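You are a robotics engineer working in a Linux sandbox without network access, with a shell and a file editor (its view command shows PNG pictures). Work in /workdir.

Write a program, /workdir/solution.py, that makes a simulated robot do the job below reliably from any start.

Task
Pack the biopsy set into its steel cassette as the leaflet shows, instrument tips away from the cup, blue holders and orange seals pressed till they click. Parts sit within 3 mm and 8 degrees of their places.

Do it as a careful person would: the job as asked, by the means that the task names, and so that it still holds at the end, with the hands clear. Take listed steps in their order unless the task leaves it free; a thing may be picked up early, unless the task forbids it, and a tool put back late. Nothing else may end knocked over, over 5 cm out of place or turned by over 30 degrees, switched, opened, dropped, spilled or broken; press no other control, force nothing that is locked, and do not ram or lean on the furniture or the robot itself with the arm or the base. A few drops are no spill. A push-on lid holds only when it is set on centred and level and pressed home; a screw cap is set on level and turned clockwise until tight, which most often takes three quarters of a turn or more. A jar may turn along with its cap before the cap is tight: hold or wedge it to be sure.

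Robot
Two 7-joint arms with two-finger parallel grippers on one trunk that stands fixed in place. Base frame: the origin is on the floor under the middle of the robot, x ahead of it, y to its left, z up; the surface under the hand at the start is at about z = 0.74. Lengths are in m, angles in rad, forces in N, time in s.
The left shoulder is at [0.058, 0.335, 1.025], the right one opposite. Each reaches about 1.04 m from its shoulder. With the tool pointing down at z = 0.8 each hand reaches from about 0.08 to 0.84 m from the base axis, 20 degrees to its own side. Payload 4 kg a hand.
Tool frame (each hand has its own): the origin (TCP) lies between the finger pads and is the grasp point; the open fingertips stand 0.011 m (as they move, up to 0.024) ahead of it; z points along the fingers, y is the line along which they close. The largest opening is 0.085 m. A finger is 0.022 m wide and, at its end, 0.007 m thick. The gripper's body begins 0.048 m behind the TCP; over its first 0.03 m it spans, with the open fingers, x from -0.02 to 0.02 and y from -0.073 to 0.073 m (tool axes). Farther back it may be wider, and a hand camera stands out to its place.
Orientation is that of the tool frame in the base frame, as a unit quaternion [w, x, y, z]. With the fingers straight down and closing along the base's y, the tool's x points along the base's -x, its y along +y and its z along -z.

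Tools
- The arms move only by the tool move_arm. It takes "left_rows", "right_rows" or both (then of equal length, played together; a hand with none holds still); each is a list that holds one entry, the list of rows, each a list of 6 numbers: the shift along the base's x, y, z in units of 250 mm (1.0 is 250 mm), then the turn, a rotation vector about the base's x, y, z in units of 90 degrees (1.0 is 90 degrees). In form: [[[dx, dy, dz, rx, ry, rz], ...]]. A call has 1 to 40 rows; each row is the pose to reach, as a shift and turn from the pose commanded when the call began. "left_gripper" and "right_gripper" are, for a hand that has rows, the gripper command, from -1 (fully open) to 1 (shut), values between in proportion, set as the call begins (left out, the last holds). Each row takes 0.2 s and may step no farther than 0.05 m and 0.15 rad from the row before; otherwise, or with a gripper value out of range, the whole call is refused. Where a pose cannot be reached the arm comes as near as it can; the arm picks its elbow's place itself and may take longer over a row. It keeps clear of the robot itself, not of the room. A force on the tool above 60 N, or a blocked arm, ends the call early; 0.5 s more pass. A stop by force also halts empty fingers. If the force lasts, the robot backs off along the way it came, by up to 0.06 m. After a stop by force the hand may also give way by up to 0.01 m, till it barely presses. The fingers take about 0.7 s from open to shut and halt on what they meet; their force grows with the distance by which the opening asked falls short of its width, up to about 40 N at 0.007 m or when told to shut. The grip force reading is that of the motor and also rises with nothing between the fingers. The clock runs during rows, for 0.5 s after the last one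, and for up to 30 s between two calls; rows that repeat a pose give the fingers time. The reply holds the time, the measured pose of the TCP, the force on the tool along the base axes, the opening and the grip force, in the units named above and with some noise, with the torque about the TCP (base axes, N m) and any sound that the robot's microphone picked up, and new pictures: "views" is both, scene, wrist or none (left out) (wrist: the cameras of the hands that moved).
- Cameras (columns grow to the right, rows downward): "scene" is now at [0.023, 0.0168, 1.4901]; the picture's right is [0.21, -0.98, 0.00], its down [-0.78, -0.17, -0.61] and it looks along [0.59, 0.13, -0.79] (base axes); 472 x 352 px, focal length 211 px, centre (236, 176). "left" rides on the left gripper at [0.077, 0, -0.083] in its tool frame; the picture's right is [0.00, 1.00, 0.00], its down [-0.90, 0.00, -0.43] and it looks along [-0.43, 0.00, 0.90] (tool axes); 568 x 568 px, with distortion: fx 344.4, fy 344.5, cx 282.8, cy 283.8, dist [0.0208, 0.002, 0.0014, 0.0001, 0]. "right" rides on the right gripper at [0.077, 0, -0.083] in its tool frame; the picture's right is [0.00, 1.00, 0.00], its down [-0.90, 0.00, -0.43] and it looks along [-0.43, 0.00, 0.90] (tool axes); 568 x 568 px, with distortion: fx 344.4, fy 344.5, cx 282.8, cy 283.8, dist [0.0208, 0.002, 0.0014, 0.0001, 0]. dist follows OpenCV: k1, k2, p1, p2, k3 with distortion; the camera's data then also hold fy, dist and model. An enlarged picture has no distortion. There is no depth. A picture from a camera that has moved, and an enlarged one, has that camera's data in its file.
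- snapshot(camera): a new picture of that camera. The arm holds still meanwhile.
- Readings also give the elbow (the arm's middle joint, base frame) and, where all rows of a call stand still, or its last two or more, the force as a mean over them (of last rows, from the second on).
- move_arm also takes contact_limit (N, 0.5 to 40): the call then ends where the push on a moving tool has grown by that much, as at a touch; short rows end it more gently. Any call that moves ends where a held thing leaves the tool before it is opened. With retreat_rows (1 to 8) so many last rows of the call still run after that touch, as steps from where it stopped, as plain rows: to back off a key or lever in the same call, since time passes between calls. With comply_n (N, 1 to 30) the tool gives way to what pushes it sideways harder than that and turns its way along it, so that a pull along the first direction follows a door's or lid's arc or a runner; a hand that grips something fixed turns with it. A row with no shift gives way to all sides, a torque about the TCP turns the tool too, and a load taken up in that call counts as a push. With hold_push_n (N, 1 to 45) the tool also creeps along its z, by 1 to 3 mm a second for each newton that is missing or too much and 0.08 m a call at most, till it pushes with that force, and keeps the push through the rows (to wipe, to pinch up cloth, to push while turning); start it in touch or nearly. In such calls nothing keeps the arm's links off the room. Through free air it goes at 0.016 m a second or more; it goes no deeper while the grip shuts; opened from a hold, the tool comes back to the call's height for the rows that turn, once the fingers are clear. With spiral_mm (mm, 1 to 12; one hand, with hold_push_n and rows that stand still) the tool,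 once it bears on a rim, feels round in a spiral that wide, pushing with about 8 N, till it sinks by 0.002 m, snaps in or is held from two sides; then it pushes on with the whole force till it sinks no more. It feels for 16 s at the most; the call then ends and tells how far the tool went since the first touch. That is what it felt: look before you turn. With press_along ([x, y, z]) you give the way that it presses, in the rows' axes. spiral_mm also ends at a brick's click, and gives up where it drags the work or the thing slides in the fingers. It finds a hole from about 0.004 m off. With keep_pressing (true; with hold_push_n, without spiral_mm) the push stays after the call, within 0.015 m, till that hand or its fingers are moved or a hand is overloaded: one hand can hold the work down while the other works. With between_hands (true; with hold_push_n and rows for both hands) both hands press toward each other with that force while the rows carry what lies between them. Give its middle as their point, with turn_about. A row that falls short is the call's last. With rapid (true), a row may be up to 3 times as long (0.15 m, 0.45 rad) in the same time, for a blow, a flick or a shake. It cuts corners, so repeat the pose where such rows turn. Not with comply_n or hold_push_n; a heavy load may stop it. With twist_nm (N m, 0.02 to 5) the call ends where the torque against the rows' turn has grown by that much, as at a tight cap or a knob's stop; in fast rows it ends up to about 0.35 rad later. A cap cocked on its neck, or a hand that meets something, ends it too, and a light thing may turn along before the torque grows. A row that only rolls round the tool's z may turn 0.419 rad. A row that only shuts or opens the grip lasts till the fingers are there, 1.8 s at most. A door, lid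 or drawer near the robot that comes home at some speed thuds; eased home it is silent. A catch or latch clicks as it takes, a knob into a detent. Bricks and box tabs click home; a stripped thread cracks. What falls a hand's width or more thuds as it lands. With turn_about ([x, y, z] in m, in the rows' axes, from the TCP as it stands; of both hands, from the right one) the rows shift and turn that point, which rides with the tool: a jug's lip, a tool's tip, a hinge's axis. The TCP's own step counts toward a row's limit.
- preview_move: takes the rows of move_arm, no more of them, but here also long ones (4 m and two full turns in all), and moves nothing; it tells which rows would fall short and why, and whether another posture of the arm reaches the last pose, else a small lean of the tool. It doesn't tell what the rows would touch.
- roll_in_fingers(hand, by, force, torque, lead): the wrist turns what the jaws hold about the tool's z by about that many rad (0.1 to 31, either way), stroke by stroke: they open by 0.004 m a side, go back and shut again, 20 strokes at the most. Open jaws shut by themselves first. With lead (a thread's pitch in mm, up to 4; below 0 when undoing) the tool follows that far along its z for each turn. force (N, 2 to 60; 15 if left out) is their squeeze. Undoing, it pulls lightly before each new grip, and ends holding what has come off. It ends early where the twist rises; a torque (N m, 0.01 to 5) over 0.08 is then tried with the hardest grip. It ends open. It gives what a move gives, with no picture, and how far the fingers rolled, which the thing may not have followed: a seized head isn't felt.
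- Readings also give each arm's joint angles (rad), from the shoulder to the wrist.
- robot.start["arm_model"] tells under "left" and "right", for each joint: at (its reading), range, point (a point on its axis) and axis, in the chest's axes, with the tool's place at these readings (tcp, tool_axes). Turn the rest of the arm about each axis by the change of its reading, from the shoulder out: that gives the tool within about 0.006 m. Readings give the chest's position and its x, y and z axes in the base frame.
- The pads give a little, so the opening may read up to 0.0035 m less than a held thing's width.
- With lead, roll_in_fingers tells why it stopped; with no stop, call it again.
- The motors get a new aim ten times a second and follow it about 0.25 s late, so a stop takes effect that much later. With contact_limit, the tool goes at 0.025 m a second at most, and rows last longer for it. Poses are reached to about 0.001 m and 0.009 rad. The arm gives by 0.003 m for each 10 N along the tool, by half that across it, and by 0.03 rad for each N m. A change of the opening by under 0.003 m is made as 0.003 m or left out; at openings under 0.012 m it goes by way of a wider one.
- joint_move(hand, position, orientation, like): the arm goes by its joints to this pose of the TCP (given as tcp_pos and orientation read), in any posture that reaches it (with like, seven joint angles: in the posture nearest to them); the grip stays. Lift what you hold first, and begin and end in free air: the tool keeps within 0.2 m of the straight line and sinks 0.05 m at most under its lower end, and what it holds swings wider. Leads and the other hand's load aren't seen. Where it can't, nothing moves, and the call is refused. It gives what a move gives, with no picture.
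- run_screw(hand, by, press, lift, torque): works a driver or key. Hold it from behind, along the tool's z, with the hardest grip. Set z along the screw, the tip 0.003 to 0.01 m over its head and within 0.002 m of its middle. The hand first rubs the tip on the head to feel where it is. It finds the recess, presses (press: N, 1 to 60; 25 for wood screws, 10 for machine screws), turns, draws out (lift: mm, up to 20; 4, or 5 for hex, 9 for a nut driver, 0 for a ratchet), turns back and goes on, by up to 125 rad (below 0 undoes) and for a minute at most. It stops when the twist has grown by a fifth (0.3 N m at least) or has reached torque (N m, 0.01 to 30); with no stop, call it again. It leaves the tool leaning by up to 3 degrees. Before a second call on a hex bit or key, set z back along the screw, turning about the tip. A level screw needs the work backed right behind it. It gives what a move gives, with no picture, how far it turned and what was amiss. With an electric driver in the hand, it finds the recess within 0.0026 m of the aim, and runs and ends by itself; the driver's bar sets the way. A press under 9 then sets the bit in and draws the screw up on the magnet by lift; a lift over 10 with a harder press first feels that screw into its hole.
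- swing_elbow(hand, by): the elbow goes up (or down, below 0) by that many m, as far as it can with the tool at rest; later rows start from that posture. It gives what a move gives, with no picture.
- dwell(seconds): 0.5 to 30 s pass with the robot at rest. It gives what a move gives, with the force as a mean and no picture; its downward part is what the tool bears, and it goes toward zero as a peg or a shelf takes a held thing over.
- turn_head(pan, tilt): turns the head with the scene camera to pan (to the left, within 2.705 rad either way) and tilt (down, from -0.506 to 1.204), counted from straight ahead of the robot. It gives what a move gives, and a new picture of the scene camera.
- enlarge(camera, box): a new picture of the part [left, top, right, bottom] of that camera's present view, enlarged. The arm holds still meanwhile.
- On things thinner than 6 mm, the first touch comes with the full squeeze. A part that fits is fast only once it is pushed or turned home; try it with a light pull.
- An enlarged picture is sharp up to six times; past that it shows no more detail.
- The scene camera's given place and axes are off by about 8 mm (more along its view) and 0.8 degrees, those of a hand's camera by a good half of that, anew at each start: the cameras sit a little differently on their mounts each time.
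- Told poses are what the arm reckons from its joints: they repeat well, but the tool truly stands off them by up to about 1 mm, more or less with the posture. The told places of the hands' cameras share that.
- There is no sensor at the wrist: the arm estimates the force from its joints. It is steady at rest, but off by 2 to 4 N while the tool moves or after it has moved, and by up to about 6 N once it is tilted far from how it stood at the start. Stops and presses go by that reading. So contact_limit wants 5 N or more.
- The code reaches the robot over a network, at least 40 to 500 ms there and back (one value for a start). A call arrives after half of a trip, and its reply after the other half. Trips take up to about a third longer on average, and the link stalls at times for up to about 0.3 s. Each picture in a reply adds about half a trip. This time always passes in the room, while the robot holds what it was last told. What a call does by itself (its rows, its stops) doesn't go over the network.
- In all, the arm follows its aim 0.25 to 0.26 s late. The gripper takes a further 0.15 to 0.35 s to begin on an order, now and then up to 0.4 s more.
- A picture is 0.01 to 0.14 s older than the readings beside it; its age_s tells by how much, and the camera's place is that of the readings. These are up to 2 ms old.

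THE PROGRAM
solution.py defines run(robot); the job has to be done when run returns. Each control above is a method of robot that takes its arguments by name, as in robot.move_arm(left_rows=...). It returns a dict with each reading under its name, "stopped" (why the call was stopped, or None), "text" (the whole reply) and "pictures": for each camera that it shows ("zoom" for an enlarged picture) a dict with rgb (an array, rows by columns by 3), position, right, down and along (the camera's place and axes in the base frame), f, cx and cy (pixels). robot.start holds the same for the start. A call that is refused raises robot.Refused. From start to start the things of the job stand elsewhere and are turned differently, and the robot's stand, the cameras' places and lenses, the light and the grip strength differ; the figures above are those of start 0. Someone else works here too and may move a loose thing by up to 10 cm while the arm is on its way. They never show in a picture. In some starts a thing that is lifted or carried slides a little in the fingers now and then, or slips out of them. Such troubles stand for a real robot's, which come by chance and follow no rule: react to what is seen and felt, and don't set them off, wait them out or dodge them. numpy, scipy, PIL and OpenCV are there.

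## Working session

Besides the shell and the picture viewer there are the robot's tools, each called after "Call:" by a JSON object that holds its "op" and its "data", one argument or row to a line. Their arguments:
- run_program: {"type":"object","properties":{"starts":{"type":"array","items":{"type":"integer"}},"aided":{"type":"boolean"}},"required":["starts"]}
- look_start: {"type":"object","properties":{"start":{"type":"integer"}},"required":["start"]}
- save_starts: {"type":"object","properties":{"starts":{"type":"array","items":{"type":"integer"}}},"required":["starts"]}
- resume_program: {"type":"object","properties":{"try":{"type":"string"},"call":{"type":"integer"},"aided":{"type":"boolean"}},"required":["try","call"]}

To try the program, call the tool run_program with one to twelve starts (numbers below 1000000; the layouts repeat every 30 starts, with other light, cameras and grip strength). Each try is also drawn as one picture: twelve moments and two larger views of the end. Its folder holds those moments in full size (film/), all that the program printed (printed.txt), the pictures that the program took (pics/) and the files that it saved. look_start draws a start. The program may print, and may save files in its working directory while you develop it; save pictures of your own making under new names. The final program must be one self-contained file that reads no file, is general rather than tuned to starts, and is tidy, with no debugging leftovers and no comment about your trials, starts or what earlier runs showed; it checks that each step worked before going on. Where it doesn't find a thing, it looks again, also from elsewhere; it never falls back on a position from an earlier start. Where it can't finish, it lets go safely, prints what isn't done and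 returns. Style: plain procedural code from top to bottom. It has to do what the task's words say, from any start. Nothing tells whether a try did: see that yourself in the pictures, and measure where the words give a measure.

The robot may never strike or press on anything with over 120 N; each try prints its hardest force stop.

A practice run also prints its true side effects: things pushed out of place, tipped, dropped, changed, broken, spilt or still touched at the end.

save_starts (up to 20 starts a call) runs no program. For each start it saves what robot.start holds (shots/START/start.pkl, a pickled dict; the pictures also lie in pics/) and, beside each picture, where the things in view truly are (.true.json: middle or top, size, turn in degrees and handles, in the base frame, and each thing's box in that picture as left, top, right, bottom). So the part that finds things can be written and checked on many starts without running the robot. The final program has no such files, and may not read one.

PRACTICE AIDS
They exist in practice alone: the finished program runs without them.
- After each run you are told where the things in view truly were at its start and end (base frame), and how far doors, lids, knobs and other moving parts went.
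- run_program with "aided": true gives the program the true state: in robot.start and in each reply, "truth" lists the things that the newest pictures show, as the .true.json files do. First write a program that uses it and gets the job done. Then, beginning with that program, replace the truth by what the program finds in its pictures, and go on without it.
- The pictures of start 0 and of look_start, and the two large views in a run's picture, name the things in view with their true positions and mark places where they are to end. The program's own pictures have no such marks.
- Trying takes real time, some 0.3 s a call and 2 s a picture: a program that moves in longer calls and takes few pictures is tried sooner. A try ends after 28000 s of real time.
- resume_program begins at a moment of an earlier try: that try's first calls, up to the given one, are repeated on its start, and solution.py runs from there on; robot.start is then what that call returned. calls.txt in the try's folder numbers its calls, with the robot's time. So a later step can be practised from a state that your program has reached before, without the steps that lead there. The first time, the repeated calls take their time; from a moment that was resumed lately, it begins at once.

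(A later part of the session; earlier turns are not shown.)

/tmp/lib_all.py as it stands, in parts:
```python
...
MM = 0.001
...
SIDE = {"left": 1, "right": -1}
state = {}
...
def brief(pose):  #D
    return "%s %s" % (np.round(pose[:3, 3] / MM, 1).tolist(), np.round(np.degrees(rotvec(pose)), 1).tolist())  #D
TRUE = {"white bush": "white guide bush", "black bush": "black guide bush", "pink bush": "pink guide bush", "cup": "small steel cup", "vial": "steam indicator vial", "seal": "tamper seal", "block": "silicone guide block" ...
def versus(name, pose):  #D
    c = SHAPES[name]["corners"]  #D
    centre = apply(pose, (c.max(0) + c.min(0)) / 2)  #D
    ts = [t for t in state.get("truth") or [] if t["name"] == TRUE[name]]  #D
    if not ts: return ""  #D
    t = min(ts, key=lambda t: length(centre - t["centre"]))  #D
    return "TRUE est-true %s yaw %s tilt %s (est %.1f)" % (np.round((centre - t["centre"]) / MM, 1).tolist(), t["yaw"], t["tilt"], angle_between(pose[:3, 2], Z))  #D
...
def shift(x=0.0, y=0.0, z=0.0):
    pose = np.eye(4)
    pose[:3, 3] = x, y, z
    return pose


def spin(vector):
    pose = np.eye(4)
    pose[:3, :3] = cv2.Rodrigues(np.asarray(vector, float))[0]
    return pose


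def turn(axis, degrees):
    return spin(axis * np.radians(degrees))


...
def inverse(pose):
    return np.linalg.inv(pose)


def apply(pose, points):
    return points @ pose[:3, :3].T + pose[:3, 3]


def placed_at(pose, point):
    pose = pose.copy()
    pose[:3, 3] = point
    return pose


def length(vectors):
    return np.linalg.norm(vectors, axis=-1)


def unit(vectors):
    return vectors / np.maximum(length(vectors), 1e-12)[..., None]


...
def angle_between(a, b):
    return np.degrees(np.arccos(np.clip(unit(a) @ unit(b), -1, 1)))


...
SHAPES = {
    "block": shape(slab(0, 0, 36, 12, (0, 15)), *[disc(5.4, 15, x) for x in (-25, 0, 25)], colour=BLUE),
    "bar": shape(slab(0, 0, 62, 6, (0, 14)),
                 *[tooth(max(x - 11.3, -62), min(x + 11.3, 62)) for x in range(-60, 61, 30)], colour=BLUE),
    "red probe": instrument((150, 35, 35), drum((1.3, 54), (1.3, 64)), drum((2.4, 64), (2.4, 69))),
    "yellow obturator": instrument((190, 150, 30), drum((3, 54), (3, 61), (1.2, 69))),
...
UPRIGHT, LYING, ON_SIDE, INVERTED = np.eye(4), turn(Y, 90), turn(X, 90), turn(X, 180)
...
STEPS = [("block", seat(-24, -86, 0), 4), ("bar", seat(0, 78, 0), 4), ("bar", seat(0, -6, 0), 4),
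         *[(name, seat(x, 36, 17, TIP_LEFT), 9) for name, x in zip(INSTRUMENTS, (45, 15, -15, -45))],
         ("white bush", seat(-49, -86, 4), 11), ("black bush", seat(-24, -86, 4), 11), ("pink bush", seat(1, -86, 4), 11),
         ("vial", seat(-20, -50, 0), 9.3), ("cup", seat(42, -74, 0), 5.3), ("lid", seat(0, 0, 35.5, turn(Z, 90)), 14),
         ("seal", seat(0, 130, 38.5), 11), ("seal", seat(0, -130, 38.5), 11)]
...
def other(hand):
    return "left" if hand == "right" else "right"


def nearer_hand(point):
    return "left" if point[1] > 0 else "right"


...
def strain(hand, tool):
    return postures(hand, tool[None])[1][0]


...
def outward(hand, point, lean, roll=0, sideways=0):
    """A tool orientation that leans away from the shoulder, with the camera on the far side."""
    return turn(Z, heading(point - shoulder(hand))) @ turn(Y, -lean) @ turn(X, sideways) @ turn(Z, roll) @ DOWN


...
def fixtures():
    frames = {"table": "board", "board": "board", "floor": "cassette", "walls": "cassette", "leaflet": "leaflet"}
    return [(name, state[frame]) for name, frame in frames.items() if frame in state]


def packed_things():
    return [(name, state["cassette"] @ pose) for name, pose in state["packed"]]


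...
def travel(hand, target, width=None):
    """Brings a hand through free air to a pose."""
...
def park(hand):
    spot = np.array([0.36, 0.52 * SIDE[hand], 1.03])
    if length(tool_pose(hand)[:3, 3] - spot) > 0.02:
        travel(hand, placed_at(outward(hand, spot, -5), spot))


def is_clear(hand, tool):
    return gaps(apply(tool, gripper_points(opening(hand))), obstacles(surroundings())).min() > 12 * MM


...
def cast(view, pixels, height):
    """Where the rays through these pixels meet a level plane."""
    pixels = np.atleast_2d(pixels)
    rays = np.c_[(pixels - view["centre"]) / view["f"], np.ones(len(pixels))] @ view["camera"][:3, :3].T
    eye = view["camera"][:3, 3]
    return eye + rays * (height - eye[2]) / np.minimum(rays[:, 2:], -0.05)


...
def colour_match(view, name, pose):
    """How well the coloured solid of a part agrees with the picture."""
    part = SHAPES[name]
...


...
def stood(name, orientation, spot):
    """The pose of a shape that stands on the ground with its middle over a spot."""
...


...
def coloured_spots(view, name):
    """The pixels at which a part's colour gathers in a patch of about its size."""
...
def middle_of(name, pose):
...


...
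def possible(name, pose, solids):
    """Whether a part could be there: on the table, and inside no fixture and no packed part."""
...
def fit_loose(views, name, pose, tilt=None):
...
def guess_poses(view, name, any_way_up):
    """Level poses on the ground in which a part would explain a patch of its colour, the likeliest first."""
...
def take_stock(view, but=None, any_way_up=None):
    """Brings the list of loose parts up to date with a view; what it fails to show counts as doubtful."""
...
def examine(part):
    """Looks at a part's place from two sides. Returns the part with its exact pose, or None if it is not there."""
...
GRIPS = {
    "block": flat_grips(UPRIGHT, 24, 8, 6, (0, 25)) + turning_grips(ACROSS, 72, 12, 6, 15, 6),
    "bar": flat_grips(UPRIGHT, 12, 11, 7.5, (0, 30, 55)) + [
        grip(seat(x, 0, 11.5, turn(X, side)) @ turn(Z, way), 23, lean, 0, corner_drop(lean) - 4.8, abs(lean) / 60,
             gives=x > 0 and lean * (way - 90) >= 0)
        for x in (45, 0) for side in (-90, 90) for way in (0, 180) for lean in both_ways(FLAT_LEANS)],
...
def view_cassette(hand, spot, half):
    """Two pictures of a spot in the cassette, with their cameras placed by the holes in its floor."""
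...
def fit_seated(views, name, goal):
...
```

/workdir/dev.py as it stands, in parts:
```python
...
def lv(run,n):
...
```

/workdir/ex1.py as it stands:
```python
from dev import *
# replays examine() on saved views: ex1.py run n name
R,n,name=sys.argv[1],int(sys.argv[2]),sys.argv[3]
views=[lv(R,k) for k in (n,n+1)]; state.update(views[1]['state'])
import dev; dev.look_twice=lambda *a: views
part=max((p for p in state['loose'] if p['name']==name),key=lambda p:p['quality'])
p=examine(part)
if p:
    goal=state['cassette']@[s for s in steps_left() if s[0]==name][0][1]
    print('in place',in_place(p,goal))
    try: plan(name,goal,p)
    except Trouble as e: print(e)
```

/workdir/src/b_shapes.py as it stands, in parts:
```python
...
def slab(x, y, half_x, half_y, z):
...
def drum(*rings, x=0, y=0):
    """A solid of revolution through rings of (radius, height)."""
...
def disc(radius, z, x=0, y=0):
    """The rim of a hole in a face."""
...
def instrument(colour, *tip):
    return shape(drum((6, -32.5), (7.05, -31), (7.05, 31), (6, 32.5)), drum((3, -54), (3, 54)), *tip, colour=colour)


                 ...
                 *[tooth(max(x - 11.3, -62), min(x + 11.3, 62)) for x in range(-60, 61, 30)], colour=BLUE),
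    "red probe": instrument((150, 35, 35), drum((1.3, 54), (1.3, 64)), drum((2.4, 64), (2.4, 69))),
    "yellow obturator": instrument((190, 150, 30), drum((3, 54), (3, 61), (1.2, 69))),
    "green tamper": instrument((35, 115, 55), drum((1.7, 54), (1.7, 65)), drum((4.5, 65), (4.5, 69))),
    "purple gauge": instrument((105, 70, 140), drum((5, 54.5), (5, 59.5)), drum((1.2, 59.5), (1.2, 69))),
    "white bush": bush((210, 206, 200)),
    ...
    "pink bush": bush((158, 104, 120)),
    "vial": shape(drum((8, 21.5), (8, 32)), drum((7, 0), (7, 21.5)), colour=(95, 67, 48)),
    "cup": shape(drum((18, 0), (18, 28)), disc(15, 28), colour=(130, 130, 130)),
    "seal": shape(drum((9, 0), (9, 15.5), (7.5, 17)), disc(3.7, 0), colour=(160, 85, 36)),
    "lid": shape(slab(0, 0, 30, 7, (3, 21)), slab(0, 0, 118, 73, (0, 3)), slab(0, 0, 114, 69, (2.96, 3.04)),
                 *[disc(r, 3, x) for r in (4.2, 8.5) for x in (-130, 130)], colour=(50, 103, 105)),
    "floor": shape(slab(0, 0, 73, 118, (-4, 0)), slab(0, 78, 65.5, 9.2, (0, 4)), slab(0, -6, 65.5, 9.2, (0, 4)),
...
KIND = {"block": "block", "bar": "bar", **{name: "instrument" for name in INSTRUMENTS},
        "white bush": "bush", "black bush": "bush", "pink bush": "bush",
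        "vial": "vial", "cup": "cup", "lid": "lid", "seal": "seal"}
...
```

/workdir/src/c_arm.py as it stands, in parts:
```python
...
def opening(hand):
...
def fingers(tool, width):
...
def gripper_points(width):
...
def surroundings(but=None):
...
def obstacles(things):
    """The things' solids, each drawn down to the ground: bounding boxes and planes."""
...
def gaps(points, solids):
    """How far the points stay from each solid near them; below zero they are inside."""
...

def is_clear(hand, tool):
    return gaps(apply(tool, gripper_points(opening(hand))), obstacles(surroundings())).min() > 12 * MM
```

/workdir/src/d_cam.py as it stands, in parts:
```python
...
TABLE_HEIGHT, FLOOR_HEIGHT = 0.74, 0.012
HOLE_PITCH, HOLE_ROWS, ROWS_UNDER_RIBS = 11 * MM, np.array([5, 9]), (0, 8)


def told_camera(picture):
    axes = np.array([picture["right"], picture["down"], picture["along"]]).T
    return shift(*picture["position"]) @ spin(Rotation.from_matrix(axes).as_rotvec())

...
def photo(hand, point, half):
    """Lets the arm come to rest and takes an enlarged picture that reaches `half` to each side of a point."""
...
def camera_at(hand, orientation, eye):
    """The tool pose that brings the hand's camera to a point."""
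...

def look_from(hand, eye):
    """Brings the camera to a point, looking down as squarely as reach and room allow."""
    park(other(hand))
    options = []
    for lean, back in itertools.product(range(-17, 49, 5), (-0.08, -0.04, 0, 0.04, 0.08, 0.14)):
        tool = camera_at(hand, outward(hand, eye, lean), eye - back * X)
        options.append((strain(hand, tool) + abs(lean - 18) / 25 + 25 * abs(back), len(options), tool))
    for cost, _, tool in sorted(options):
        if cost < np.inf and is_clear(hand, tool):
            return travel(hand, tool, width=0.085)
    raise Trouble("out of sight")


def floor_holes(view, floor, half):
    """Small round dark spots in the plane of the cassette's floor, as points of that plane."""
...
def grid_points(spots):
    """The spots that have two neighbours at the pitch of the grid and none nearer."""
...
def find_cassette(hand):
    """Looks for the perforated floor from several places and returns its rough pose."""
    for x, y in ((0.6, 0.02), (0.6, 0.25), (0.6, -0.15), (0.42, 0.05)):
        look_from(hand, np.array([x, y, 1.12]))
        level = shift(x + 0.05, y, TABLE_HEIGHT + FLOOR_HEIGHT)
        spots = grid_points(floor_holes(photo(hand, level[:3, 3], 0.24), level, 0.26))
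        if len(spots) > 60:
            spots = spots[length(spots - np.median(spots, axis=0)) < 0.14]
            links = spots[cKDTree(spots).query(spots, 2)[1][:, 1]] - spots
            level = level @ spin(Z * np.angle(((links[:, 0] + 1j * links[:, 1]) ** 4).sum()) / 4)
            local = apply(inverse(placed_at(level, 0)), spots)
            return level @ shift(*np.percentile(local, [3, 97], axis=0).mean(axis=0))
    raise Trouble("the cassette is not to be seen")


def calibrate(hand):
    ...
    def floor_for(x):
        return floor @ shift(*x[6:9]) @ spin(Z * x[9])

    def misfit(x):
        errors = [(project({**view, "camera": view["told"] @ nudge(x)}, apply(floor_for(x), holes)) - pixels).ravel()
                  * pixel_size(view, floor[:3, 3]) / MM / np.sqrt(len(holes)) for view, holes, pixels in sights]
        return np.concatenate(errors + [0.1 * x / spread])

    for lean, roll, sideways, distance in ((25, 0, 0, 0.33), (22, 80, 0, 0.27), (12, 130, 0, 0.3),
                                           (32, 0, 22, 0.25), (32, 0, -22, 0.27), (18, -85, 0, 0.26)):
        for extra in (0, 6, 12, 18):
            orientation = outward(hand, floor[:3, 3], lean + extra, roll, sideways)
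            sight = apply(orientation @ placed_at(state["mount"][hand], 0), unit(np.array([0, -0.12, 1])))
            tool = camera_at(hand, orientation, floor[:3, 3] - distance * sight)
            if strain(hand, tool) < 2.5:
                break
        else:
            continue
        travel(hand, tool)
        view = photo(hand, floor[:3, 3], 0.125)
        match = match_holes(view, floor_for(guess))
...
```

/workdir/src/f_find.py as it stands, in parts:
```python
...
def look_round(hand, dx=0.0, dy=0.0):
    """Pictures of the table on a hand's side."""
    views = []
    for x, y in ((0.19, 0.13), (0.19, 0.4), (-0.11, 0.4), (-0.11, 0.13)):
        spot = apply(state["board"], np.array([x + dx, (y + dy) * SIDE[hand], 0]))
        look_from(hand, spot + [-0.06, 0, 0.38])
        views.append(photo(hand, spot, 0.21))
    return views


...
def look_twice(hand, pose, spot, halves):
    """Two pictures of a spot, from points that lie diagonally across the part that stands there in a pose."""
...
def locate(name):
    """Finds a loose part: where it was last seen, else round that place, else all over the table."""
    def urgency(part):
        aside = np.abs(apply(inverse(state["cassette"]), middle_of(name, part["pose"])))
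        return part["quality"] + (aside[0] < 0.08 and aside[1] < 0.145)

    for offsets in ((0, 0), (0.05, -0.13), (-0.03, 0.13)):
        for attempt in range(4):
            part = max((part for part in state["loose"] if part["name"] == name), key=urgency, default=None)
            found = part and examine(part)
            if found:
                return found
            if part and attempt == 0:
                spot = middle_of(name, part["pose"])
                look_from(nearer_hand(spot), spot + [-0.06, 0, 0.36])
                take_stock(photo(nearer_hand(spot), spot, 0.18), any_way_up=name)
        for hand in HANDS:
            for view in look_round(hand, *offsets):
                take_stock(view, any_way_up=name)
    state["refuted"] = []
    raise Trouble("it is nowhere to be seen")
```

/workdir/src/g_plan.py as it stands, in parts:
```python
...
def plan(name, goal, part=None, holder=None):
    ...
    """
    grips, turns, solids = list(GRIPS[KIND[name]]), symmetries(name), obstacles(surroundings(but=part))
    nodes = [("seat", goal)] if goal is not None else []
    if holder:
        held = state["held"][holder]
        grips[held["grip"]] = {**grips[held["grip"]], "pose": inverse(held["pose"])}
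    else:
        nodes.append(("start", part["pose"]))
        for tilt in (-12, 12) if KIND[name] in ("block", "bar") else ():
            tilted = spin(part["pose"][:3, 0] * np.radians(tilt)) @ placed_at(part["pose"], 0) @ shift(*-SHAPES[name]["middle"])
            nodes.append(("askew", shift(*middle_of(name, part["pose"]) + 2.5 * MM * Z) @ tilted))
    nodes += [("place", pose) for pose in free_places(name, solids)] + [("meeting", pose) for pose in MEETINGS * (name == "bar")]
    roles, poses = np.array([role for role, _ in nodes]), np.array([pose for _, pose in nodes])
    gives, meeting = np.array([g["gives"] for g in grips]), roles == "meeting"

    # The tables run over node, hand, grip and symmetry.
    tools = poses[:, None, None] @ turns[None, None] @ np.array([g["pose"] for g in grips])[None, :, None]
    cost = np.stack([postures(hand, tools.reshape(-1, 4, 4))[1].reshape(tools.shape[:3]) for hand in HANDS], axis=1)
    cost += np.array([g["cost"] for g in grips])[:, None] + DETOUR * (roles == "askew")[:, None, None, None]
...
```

```bash
cd /workdir && cp -r src /workdir/src_022 && cat > ed.py <<'E'
def sub(f,a,b,n=1):
    f='/workdir/src/'+f; s=open(f).read(); assert s.count(a)==n,(f,a,s.count(a)); open(f,'w').write(s.replace(a,b))
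E
python3 - <<'E'
from ed import sub
sub('b_shapes.py','drum((6, -32.5), (7.05, -31), (7.05, 31), (6, 32.5))','drum((5, -32.3), (7.05, -30.2), (7.05, 30.2), (5, 32.3))')
sub('b_shapes.py','drum((1.3, 54), (1.3, 64)), drum((2.4, 64), (2.4, 69))','drum((1.2, 54), (1.2, 64.5)), drum((2.4, 64.5), (2.4, 69))')
sub('b_shapes.py','drum((1.7, 54), (1.7, 65)), drum((4.5, 65), (4.5, 69))','drum((2, 54), (2, 65)), drum((4.9, 65), (4.9, 69))')
sub('b_shapes.py','drum((5, 54.5), (5, 59.5)), drum((1.2, 59.5), (1.2, 69))','drum((4.5, 55), (4.5, 59.2)), drum((1, 59.2), (1, 69))')
sub('b_shapes.py','drum((8, 21.5), (8, 32)), drum((7, 0), (7, 21.5))','drum((7.7, 21.5), (7.7, 32)), drum((7, 0), (6.7, 21.5))')
sub('b_shapes.py','drum((18, 0), (18, 28)), disc(15, 28)','drum((17.8, 0), (17.4, 28)), disc(15.15, 28)')
sub('b_shapes.py','slab(0, 0, 30, 7, (3, 21)), slab(0, 0, 118, 73, (0, 3))','slab(0, 0, 29.4, 6.2, (3, 21)), slab(0, 0, 118.3, 73, (0, 3))')
sub('b_shapes.py','(4.2, 8.5)','(4.2, 8.65)')
sub('d_cam.py','''def look_from(hand, eye):
    """Brings the camera to a point, looking down as squarely as reach and room allow."""
    park(other(hand))
    options = []
    for lean, back in itertools.product(range(-17, 49, 5), (-0.08, -0.04, 0, 0.04, 0.08, 0.14)):
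        tool = camera_at(hand, outward(hand, eye, lean), eye - back * X)
        options.append((strain(hand, tool) + abs(lean - 18) / 25 + 25 * abs(back), len(options), tool))
    for cost, _, tool in sorted(options):
        if cost < np.inf and is_clear(hand, tool):
            return travel(hand, tool, width=0.085)
''','''def photo_from(hand, eye, spot, half):
    """Pictures a spot with the camera about at a point, as squarely as reach and room allow."""
    park(other(hand))
    options = []
    for lean, back in itertools.product(range(-17, 54, 5), (-0.12, -0.08, -0.04, 0, 0.04, 0.08, 0.14)):
        tool = camera_at(hand, outward(hand, eye, lean), eye - back * X)
        askance = angle_between(apply(inverse(tool @ state["mount"][hand]), spot), np.array([0, -0.2, 1]))
        options.append((strain(hand, tool) + abs(lean - 18) / 30 + (askance / 22) ** 4 + 25 * abs(back), len(options), tool))
    for cost, _, tool in sorted(options):
        if cost < np.inf and is_clear(hand, tool):
            travel(hand, tool, width=0.085)
            return photo(hand, spot, half)
''')
sub('d_cam.py','''        look_from(hand, np.array([x, y, 1.12]))
        level = shift(x + 0.05, y, TABLE_HEIGHT + FLOOR_HEIGHT)
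        spots = grid_points(floor_holes(photo(hand, level[:3, 3], 0.24), level, 0.26))
''','''        level = shift(x + 0.05, y, TABLE_HEIGHT + FLOOR_HEIGHT)
        spots = grid_points(floor_holes(photo_from(hand, np.array([x, y, 1.12]), level[:3, 3], 0.24), level, 0.26))
''')
sub('f_find.py','''    views = []
    for x, y in ((0.19, 0.13), (0.19, 0.4), (-0.11, 0.4), (-0.11, 0.13)):
        spot = apply(state["board"], np.array([x + dx, (y + dy) * SIDE[hand], 0]))
        look_from(hand, spot + [-0.06, 0, 0.38])
        views.append(photo(hand, spot, 0.21))
    return views
''','''    spots = [apply(state["board"], np.array([x + dx, (y + dy) * SIDE[hand], 0]))
             for x, y in ((0.19, 0.13), (0.19, 0.4), (-0.11, 0.4), (-0.11, 0.13))]
    return [photo_from(hand, spot + [-0.06, 0, 0.38], spot, 0.21) for spot in spots]
''')
sub('f_find.py','''    views = []
    for side, half in zip((-1, 1), halves):
        look_from(hand, eye + 0.075 * side * across)
        views.append(photo(hand, spot, half))
    return views
''','''    return [photo_from(hand, eye + 0.075 * side * across, spot, half) for side, half in zip((-1, 1), halves)]
''')
sub('f_find.py','''                look_from(nearer_hand(spot), spot + [-0.06, 0, 0.36])
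                take_stock(photo(nearer_hand(spot), spot, 0.18), any_way_up=name)
''','''                take_stock(photo_from(nearer_hand(spot), spot + [-0.06, 0, 0.36], spot, 0.18), any_way_up=name)
''')
sub('d_cam.py','''    for lean, roll, sideways, distance in ((25, 0, 0, 0.33), (22, 80, 0, 0.27), (12, 130, 0, 0.3),
                                           (32, 0, 22, 0.25), (32, 0, -22, 0.27), (18, -85, 0, 0.26)):
''','''    for lean, roll, sideways, distance, aside in CALIBRATION_VIEWS:
''')
sub('d_cam.py','unit(np.array([0, -0.12, 1]))','unit(np.array([aside, -0.12, 1]))')
sub('d_cam.py','''np.array([5, 9]), (0, 8)
''','''np.array([5, 9]), (0, 8)

# The tool's lean, roll and sideways tilt (degrees), the cassette's distance and how far aside it is in the picture.
CALIBRATION_VIEWS = ((25, 0, 0, 0.33, 0), (22, 80, 0, 0.27, 0), (12, 130, 0, 0.3, 0), (32, 0, 22, 0.25, 0),
                     (20, 0, 0, 0.28, -0.4), (20, 0, 0, 0.28, 0.4), (32, 0, -22, 0.27, 0), (18, -85, 0, 0.26, 0))
''')
sub('g_plan.py','''        for tilt in (-12, 12) if KIND[name] in ("block", "bar") else ():
''','''        for tilt, rise in ((-12, 2.5), (12, 2.5), (-17, 5.5), (17, 5.5)) if KIND[name] in ("block", "bar") else ():
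''')
sub('g_plan.py','+ 2.5 * MM * Z) @ tilted','+ rise * MM * Z) @ tilted')
E
grep -n "look_from" src/*.py; python3 plan3.py 022_start11 36 bar 2>&1 | tail -1 | cut -c1-400
cat > lk1.py <<'E'
from dev import *
import dev
dev.note=lambda *a:None; dev.park=lambda h:None
cur={}
def tr(hand,tool,width=None): cur['t']=tool
def ph(hand,spot,half):
    a=apply(inverse(cur['t']@state['mount'][hand]),spot); return (a[0]/a[2],a[1]/a[2],strain(hand,cur['t']),*(cur['t']@state['mount'][hand])[:3,3])
dev.travel=tr; dev.photo=ph
for R in ('022_start17','022_start18','022_start36'):
    state.update(lv(R,30)['state']); state['loose']=[]; print(R,brief(state['board']))
    for x in (-0.2,-0.14,-0.05,0.08,0.17,0.25):
        o=[]
        for y in (-0.42,-0.3,-0.15,0.02):
            spot=apply(state['board'],np.array([x,y,0.015]))
            try:
                a,b=look_twice(nearer_hand(spot),np.eye(4),spot,(1,1)); o.append('%5.2f,%5.2f %5.2f,%5.2f s%.1f b%.2f'%(a[0],a[1],b[0],b[1],max(a[2],b[2]),length(np.subtract(a[3:],b[3:]))))
            except Trouble: o.append('---')
        print(x,*o,sep=' | ')
E
python3 lk1.py
```

```text
src/t_capture.py:19:            look_from(hand, apply(B, np.array([x - 0.06, y, 0.38])))
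src/t_capture.py:31:                try: look_from(hand, p + s * 0.075 * side + (0.05 if p[0] > B[0, 3] + 0.15 else 0.02) * back + (0.3 if p[0] > B[0, 3] + 0.15 else 0.22) * Z)
plan bar 21.17 982 | take right g60 18.0 [390, 176, 769, -13, -13, 88] | meeting right g60 0.0 [545, -10, 899, 60, 0, 0] | take left g6 0.0 [497, 17, 910, -30, -8, 2] | seat left g6 0.1 [661, -6, 787, 0, -8, 0]
022_start17 [535.1, 0.6, 740.3] [0.0, -0.0, -0.0]Traceback (most recent call last):
  File "/workdir/lk1.py", line 16, in <module>
    a,b=look_twice(nearer_hand(spot),np.eye(4),spot,(1,1)); o.append('%5.2f,%5.2f %5.2f,%5.2f s%.1f b%.2f'%(a[0],a[1],b[0],b[1],max(a[2],b[2]),length(np.subtract(a[3:],b[3:]))))
        ~~~~~~~~~~^^^^^^^^^^^^^^^^^^^^^^^^^^^^^^^^^^^^^^^^
  File "/tmp/lib_all.py", line 1006, in look_twice
    return [photo_from(hand, eye + 0.075 * side * across, spot, half) for side, half in zip((-1, 1), halves)]
            ~~~~~~~~~~^^^^^^^^^^^^^^^^^^^^^^^^^^^^^^^^^^^^^^^^^^^^^^^
  File "/tmp/lib_all.py", line 575, in photo_from
    if cost < np.inf and is_clear(hand, tool):
                         ~~~~~~~~^^^^^^^^^^^^
  File "/tmp/lib_all.py", line 490, in is_clear
    return gaps(apply(tool, gripper_points(opening(hand))), obstacles(surroundings())).min() > 12 * MM
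                                           ~~~~~~~^^^^^^
  File "/tmp/lib_all.py", line 302, in opening
    return state["reply"][hand + "_gripper_width"]
           ~~~~~^^^^^^^^^
KeyError: 'reply'
```

```bash
cd /workdir && python3 - <<'E'
from ed import sub
sub('c_arm.py','''def is_clear(hand, tool):
    return gaps(apply(tool, gripper_points(opening(hand))), obstacles(surroundings())).min() > 12 * MM


''','')
sub('d_cam.py','''        if cost < np.inf and is_clear(hand, tool):
''','''        if cost < np.inf and gaps(apply(tool, gripper_points(0.085)), obstacles(surroundings())).min() > 12 * MM:
''')
E
python3 lk1.py; cat > ask1.py <<'E'
from dev import *
v=lv('022_start11',36); state.update(v['state']); name='bar'
part=[p for p in state['loose'] if p['name']==name][0]; things=surroundings(but=part)
for tilt in (0,12,17,22,-12,-17,-22):
  o=[]
  for rise in (2.5,4,5.5,7):
    tilted = spin(part["pose"][:3, 0] * np.radians(tilt)) @ placed_at(part["pose"], 0) @ shift(*-SHAPES[name]["middle"])
    pose=shift(*middle_of(name, part["pose"]) + rise * MM * Z) @ tilted
    tool=pose@GRIPS['bar'][60]['pose']; tool=tool if tool[2,2]<0 else pose@turn(Z,180)@GRIPS['bar'][60]['pose']
    pts=apply(tool,gripper_points(0.031))
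    tips=[round((p[2,3]-0.7413)/MM,1) for _,p in fingers(tool,0.023)]
    o.append('%s %s'%([round(float(gaps(pts,obstacles([th])).min())/MM,1) for th in things if th[0] in('table','board','lid')],np.array(tips)))
  print(tilt,*o)
E
python3 ask1.py
```

```text
022_start17 [535.1, 0.6, 740.3] [0.0, -0.0, -0.0]
-0.2 | -0.17,-0.35  0.29,-0.36 s0.0 b0.11 | -0.25,-0.33  0.22,-0.48 s0.0 b0.11 | -0.35,-0.36  0.24,-0.35 s0.0 b0.12 | -0.37,-0.32  0.38,-0.37 s0.0 b0.15
-0.14 | -0.29,-0.45  0.27,-0.17 s0.0 b0.12 | -0.24,-0.14  0.21,-0.20 s0.0 b0.11 | -0.33,-0.25  0.25,-0.29 s0.0 b0.12 | -0.37,-0.27  0.37,-0.34 s0.4 b0.15
-0.05 | -0.28,-0.38  0.27,-0.17 s0.0 b0.12 | -0.24,-0.15  0.28,-0.42 s0.0 b0.12 | -0.32,-0.23  0.26,-0.32 s0.0 b0.12 | -0.37,-0.32  0.35,-0.21 s0.0 b0.15
0.08 | -0.32,-0.40  0.26,-0.08 s0.6 b0.15 | -0.24,-0.06  0.30,-0.43 s0.7 b0.15 | -0.30,-0.12  0.34,-0.34 s0.3 b0.15 | -0.36,-0.28  0.33,-0.09 s0.0 b0.15
0.17 | -0.24,-0.34  0.20,-0.13 s0.0 b0.15 | -0.19,-0.11  0.22,-0.36 s0.0 b0.15 | -0.23,-0.16  0.25,-0.31 s0.0 b0.15 | -0.27,-0.36  0.25,-0.19 s0.0 b0.15
0.25 | -0.23,-0.35  0.20,-0.13 s0.0 b0.15 | -0.19,-0.12  0.22,-0.36 s0.0 b0.15 | -0.22,-0.15  0.24,-0.32 s0.0 b0.15 | -0.27,-0.38  0.24,-0.19 s0.0 b0.15
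022_start18 [684.9, 50.2, 740.5] [0.0, -0.0, -0.1]
-0.2 | -0.28,-0.42  0.24,-0.15 s0.0 b0.12 | -0.27,-0.17  0.28,-0.38 s0.0 b0.12 | -0.33,-0.17  0.37,-0.36 s0.3 b0.15 | -0.37,-0.34  0.34,-0.18 s0.2 b0.15
-0.14 | -0.27,-0.33  0.24,-0.06 s0.3 b0.12 | -0.26,-0.08  0.27,-0.30 s0.2 b0.12 | -0.32,-0.16  0.37,-0.39 s0.0 b0.15 | -0.37,-0.37  0.33,-0.17 s0.0 b0.15
-0.05 | -0.30,-0.44  0.24,-0.06 s0.5 b0.15 | -0.26,-0.08  0.32,-0.41 s0.4 b0.15 | -0.31,-0.06  0.35,-0.32 s0.2 b0.15 | -0.35,-0.31  0.31,-0.07 s0.0 b0.15
0.08 | -0.29,-0.45  0.24,-0.06 s0.0 b0.15 | -0.26,-0.08  0.31,-0.42 s0.0 b0.15 | -0.30,-0.04  0.33,-0.26 s0.0 b0.15 | -0.34,-0.34  0.30,-0.05 s0.0 b0.15
0.17 | -0.21,-0.37  0.18,-0.03 s0.0 b0.15 | -0.19,-0.04  0.23,-0.35 s0.0 b0.15 | -0.22,-0.07  0.25,-0.31 s0.3 b0.15 | -0.25,-0.30  0.23, 0.01 s0.0 b0.15
0.25 | -0.21,-0.37  0.19, 0.01 s0.0 b0.12 | -0.19, 0.00  0.22,-0.36 s0.0 b0.12 | -0.19,-0.03  0.24,-0.23 s0.4 b0.12 | -0.24,-0.13  0.19, 0.06 s0.1 b0.12
022_start36 [535.5, -99.5, 740.0] [0.0, -0.0, 0.1]
-0.2 | -0.24,-0.36  0.35,-0.36 s0.0 b0.12 | -0.18,-0.36  0.28,-0.35 s0.0 b0.11 | -0.29,-0.37  0.17,-0.35 s0.0 b0.11 | -0.37,-0.32  0.38,-0.35 s0.0 b0.15
-0.14 | -0.25,-0.29  0.33,-0.25 s0.0 b0.12 | -0.29,-0.47  0.26,-0.16 s0.0 b0.12 | -0.28,-0.18  0.29,-0.45 s0.0 b0.12 | -0.35,-0.30  0.38,-0.39 s0.0 b0.15
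-0.05 | -0.26,-0.32  0.32,-0.23 s0.0 b0.12 | -0.28,-0.40  0.26,-0.16 s0.0 b0.12 | -0.27,-0.17  0.28,-0.38 s0.0 b0.12 | -0.33,-0.18  0.37,-0.35 s0.3 b0.15
0.08 | -0.34,-0.35  0.30,-0.12 s0.3 b0.15 | -0.31,-0.42  0.25,-0.07 s0.7 b0.15 | -0.26,-0.08  0.32,-0.40 s0.6 b0.15 | -0.31,-0.07  0.35,-0.31 s0.3 b0.15
0.17 | -0.25,-0.31  0.22,-0.15 s0.0 b0.15 | -0.23,-0.35  0.20,-0.12 s0.0 b0.15 | -0.20,-0.13  0.24,-0.34 s0.0 b0.15 | -0.24,-0.18  0.27,-0.38 s0.0 b0.15
0.25 | -0.24,-0.32  0.22,-0.15 s0.0 b0.15 | -0.22,-0.36  0.19,-0.12 s0.0 b0.15 | -0.20,-0.13  0.23,-0.35 s0.0 b0.15 | -0.23,-0.17  0.26,-0.40 s0.0 b0.15
0 [3.9, -4.1, 15.0] [3.7 3.7] [5.4, -2.6, 15.0] [5.2 5.2] [6.9, -1.1, 15.0] [6.7 6.7] [8.4, 0.4, 15.0] [8.2 8.2]
12 [-1.7, -1.1, 15.0] [5.2 0.5] [-0.2, 0.3, 15.0] [6.7 2. ] [1.3, 1.4, 15.0] [8.2 3.5] [2.8, 2.8, 15.0] [9.7 5. ]
17 [-4.0, 0.1, 15.0] [ 5.9 -0.8] [-2.5, 1.0, 15.0] [7.4 0.7] [-1.0, 2.3, 15.0] [8.9 2.2] [0.5, 3.8, 15.0] [10.4  3.7]
22 [-6.1, 0.7, 15.0] [ 6.7 -2. ] [-4.6, 1.8, 15.0] [ 8.2 -0.5] [-3.1, 3.3, 15.0] [9.7 1. ] [-1.6, 4.8, 15.0] [11.2  2.5]
-12 [0.1, -5.0, 15.0] [2.3 7.1] [1.6, -4.3, 15.0] [3.8 8.6] [3.1, -3.9, 15.0] [ 5.3 10.1] [4.6, -3.4, 15.0] [ 6.8 11.6]
-17 [-1.3, -5.8, 15.0] [1.8 8.6] [0.2, -4.9, 15.0] [ 3.3 10.1] [1.7, -3.6, 15.0] [ 4.8 11.6] [3.2, -3.1, 15.0] [ 6.3 13.1]
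-22 [-2.7, -7.0, 15.0] [ 1.4 10. ] [-1.2, -6.1, 15.0] [ 2.9 11.5] [0.3, -4.7, 15.0] [ 4.4 13. ] [1.8, -3.7, 15.0] [ 5.9 14.5]
```

```bash
cd /workdir && python3 - <<'E'
from ed import sub
sub('g_plan.py','for tilt, rise in ((-12, 2.5), (12, 2.5), (-17, 5.5), (17, 5.5)) if','for tilt in (-12, 12) if')
sub('g_plan.py','+ rise * MM * Z) @ tilted','+ 4.5 * MM * Z) @ tilted')
E
python3 plan3.py 022_start11 36 bar 2>&1 | tail -1 | cut -c1-300
cat > us1.py <<'E'
from dev import *
import re,dev
dev.note=lambda *a:None
Q={}
for d in sorted(glob.glob('runs/02[02]*')):
    R=d[5:]; ph=[]
    for l in open(d+'/log.txt'):
        m=re.search(r'photo (\d+)',l)
        if m: ph.append(int(m.group(1)))
        m=re.search(r'(examine|CHECK) ([a-z ]+) \d\S+ (?:\d\S+ )*(\[.*?\]) (\[.*?\]) TRUE est-true (\[.*?\])',l)
        if m and length(np.array(eval(m.group(5))))<4:
            name=m.group(2); views=[lv(R,n) for n in ph[-2:]]; state.update(views[1]['state'])
            if m.group(1)=='examine':
                pose=shift(*np.array(eval(m.group(3)))*MM)@spin(np.radians(eval(m.group(4))))
                Q.setdefault(('ex',KIND[name]),[]).append(fit_loose(views,name,pose)['quality'])
            elif KIND[name] in ('cup','vial','lid') or name=='purple gauge':
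                dev.look_twice=lambda *a:views; view_cassette(0,0,0)
                Q.setdefault(('ck',KIND[name]),[]).append(fit_seated(views,name,state['cassette']@[s for s in STEPS if s[0]==name][0][1])['quality'])
for k,v in sorted(Q.items()): print(k,len(v),np.sort(v)[:5],np.percentile(v,[25,50]))
E
timeout 560 python3 us1.py
```

```text
plan bar 9.31 300 | take right g60 6.1 [391, 176, 769, -9, -9, 88] | meeting right g60 0.0 [545, -10, 899, 60, 0, 0] | take left g6 0.0 [497, 17, 910, -30, -8, 2] | seat left g6 0.1 [661, -6, 787, 0, -8, 0]
('ck', 'cup') 42 [0.65 0.66 0.67 0.67 0.67] [0.71 0.79]
('ck', 'instrument') 43 [0.52 0.57 0.59 0.65 0.66] [0.7  0.74]
('ck', 'lid') 21 [0.77 0.78 0.79 0.79 0.8 ] [0.8  0.82]
('ck', 'vial') 43 [0.64 0.66 0.67 0.67 0.68] [0.72 0.75]
('ex', 'bar') 66 [0.47 0.62 0.63 0.64 0.64] [0.71 0.77]
('ex', 'block') 25 [0.6  0.63 0.66 0.67 0.68] [0.69 0.8 ]
('ex', 'bush') 75 [0.51 0.54 0.54 0.56 0.57] [0.67 0.73]
('ex', 'cup') 20 [0.57 0.59 0.67 0.7  0.72] [0.73 0.77]
('ex', 'instrument') 88 [0.5  0.54 0.55 0.56 0.57] [0.62 0.66]
('ex', 'lid') 21 [0.62 0.66 0.67 0.69 0.69] [0.7  0.76]
('ex', 'seal') 47 [0.63 0.66 0.7  0.7  0.7 ] [0.74 0.79]
('ex', 'vial') 20 [0.6  0.63 0.66 0.67 0.68] [0.68 0.71]
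```

```bash
cd /workdir && cat > ph1.py <<'E'
from dev import *
import re,dev,random
name=sys.argv[1]; random.seed(1)
L=[]
def nt(*a):
    if a[0]=='examine': L.append(a)
dev.note=nt; dev.take_stock=lambda *a,**k:None
P=[]
for d in sorted(glob.glob('runs/02[02]*')):
    R=d[5:]; ph=[]
    for l in open(d+'/log.txt'):
        m=re.search(r'photo (\d+)',l)
        if m: ph.append(int(m.group(1)))
        if 'STEP '+name in l: break
        if re.search(r'examine (purple|red|bar)|CHECK (red|vial|pink)',l): P.append((R,ph[-2:]))
random.shuffle(P)
for R,ns in P[:int(sys.argv[2])]:
    views=[lv(R,n) for n in ns]; state.update(views[1]['state'])
    if any(t['name']==TRUE[name] for v in views for t in v['state']['truth'] or []): continue
    dev.look_twice=lambda *a:views; L.clear()
    part={'name':name,'pose':stood(name,UPRIGHT,cast(views[1],[len(views[1]['rgb'])/2]*2,0.76)[0]),'quality':1,'leeway':0.1}
    dev.settle=lambda *a:1/0
    try: examine(part)
    except ZeroDivisionError: pass
    if float(L[0][2][7:11])>0.3: print(R,ns,L[0][2],L[0][3],flush=True)
    else: print('.',end='')
E
(timeout 560 python3 ph1.py cup 50 > /tmp/t1.txt 2>&1 & timeout 560 python3 ph1.py "white bush" 50 > /tmp/t2.txt 2>&1; wait); cat /tmp/t1.txt; echo; cat /tmp/t2.txt; python3 ex1.py 022_start63 102 cup | cut -c1-250
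```

```text
022_start10 [34, 35] 0.23/0 0.33/1 [874.6, 173.6, 778.1] [130.1, -16.1, -106.8]
022_start10 [62, 63] 0.33/0 0.44/1 [600.5, 217.0, 783.0] [97.5, 62.4, -41.3]
examine cup 0.45/0 0.47/1 [710.7, -58.5, 802.4] [27.5, 85.9, 27.5] TRUE est-true [-44.3, 12.4, 44.7] yaw 139.0 tilt 18 (est 89.1)
settled [710.7, -58.5, 802.4] [27.5, 85.9, 27.5] TRUE est-true [-44.3, 12.4, 44.7] yaw 139.0 tilt 18 (est 89.1)
stock cup 2.00 [725, -59, 803]; seal 0.93 [564, -379, 748]; seal 0.90 [544, -330, 748]; lid 0.70 [503, 0, 769]
examine cup 0.53/0 0.53/1 [710.7, -58.5, 802.5] [27.3, 86.0, 27.4] TRUE est-true [-44.3, 12.4, 44.7] yaw 139.0 tilt 18 (est 89.1)
settled [710.7, -58.5, 802.5] [27.3, 86.0, 27.4] TRUE est-true [-44.3, 12.4, 44.7] yaw 139.0 tilt 18 (est 89.1)
stock cup 2.00 [725, -59, 803]; seal 0.93 [564, -379, 748]; seal 0.90 [544, -330, 748]; lid 0.70 [503, 0, 769]
in place False
plan cup 9.54 154 | take right g26 1.5 [724, -76, 811, 51, 50, -79] | place right g26 1.5 [666, -200, 783, -24, 24, 88] | take left g7 1.6 [645, -210, 778, 0, -58, 0] | seat left g7 1.8 [696, -70, 786, -46, 6, 159]
```

```bash
cd /workdir && cat > e.py <<'E'
from dev import *
views=[lv('022_start63',n) for n in (102,103)]; state.update(views[1]['state'])
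T=np.array([0.769,-0.071,0.758]); solids=obstacles(fixtures()+packed_things())
for v in views:
    px=coloured_spots(v,'cup'); print('spots',np.round(length(cast(v,px,0.76)-T)/MM))
    for p in guess_poses(v,'cup',True):
        d=length(middle_of('cup',p)-T)/MM
        f=fit_loose([v],'cup',p); g=fit_loose(views,'cup',f['pose'])
        if d<25 or g['quality']>0.35: print('%.0f tilt %.0f'%(d,angle_between(p[:3,2],Z)),possible('cup',p,solids),'%.2f %.2f'%(f['quality'],g['quality']),possible('cup',g['pose'],solids),versus('cup',g['pose']),'col %.2f'%colour_match(v,'cup',p))
    print([round(length(middle_of('cup',p)-T)/MM) for p in guess_poses(v,'cup',True)])
E
python3 e.py
```

```text
spots [203.  53. 107.   6. 100.  52.  96. 122. 154.  54.  87.]
7 tilt 0 True 0.54 0.44 True TRUE est-true [4.0, 1.5, -2.9] yaw 139.0 tilt 18 (est 6.4) col 0.69
45 tilt 90 True 0.67 0.37 True TRUE est-true [-0.4, 44.7, -1.0] yaw 139.0 tilt 18 (est 94.7) col 0.56
7 tilt 180 True 0.38 0.32 True TRUE est-true [4.7, 2.1, -5.2] yaw 139.0 tilt 18 (est 175.7) col 0.69
51 tilt 90 False 0.73 0.49 False TRUE est-true [-43.7, 25.1, 11.9] yaw 139.0 tilt 18 (est 89.0) col 0.83
53 tilt 90 True 0.75 0.54 False TRUE est-true [-44.1, -26.9, 12.2] yaw 139.0 tilt 18 (est 89.1) col 0.88
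76 tilt 90 True 0.66 0.46 True TRUE est-true [-0.4, 77.5, 0.2] yaw 139.0 tilt 18 (est 94.8) col 0.55
4 tilt 90 True 0.32 0.29 True TRUE est-true [0.0, -4.4, 0.3] yaw 139.0 tilt 18 (est 90.5) col 0.53
3 tilt 90 True 0.34 0.31 True TRUE est-true [3.3, 0.6, -1.2] yaw 139.0 tilt 18 (est 87.7) col 0.65
76 tilt 90 True 0.36 0.39 True TRUE est-true [-0.5, 74.8, 1.2] yaw 139.0 tilt 18 (est 85.2) col 0.55
212 tilt 90 True 0.24 0.39 True TRUE est-true [-161.1, -135.3, 10.6] yaw 139.0 tilt 18 (est 92.1) col 0.67
[7, 85, 45, 7, 51, 53, 76, 93, 118, 85, 120, 44, 4, 93, 3, 143, 55, 76, 52, 55, 101, 90, 113, 127, 100, 56, 95, 56, 212, 45, 157, 212, 96, 54, 132, 103, 45, 195, 116]
spots [202. 152. 111. 188. 155. 219. 248. 178. 151. 140.]
175 tilt 90 True 0.44 0.37 True TRUE est-true [-127.1, 119.4, 12.2] yaw 139.0 tilt 18 (est 89.2) col 0.16
239 tilt 90 True 0.50 0.50 True TRUE est-true [-240.9, 11.5, 8.5] yaw 139.0 tilt 18 (est 93.7) col 0.46
239 tilt 90 True 0.56 0.41 True TRUE est-true [-241.2, 11.4, 8.0] yaw 139.0 tilt 18 (est 86.2) col 0.46
185 tilt 90 True 0.51 0.44 True TRUE est-true [-158.6, 95.3, 13.3] yaw 139.0 tilt 18 (est 91.6) col 0.38
[175, 239, 158, 175, 158, 239, 185, 223, 154, 157, 155, 119, 176, 226, 151, 204, 219, 166, 157, 154, 108, 166, 153, 157, 176, 151, 190, 236, 108, 157, 222, 119, 238, 177]
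```

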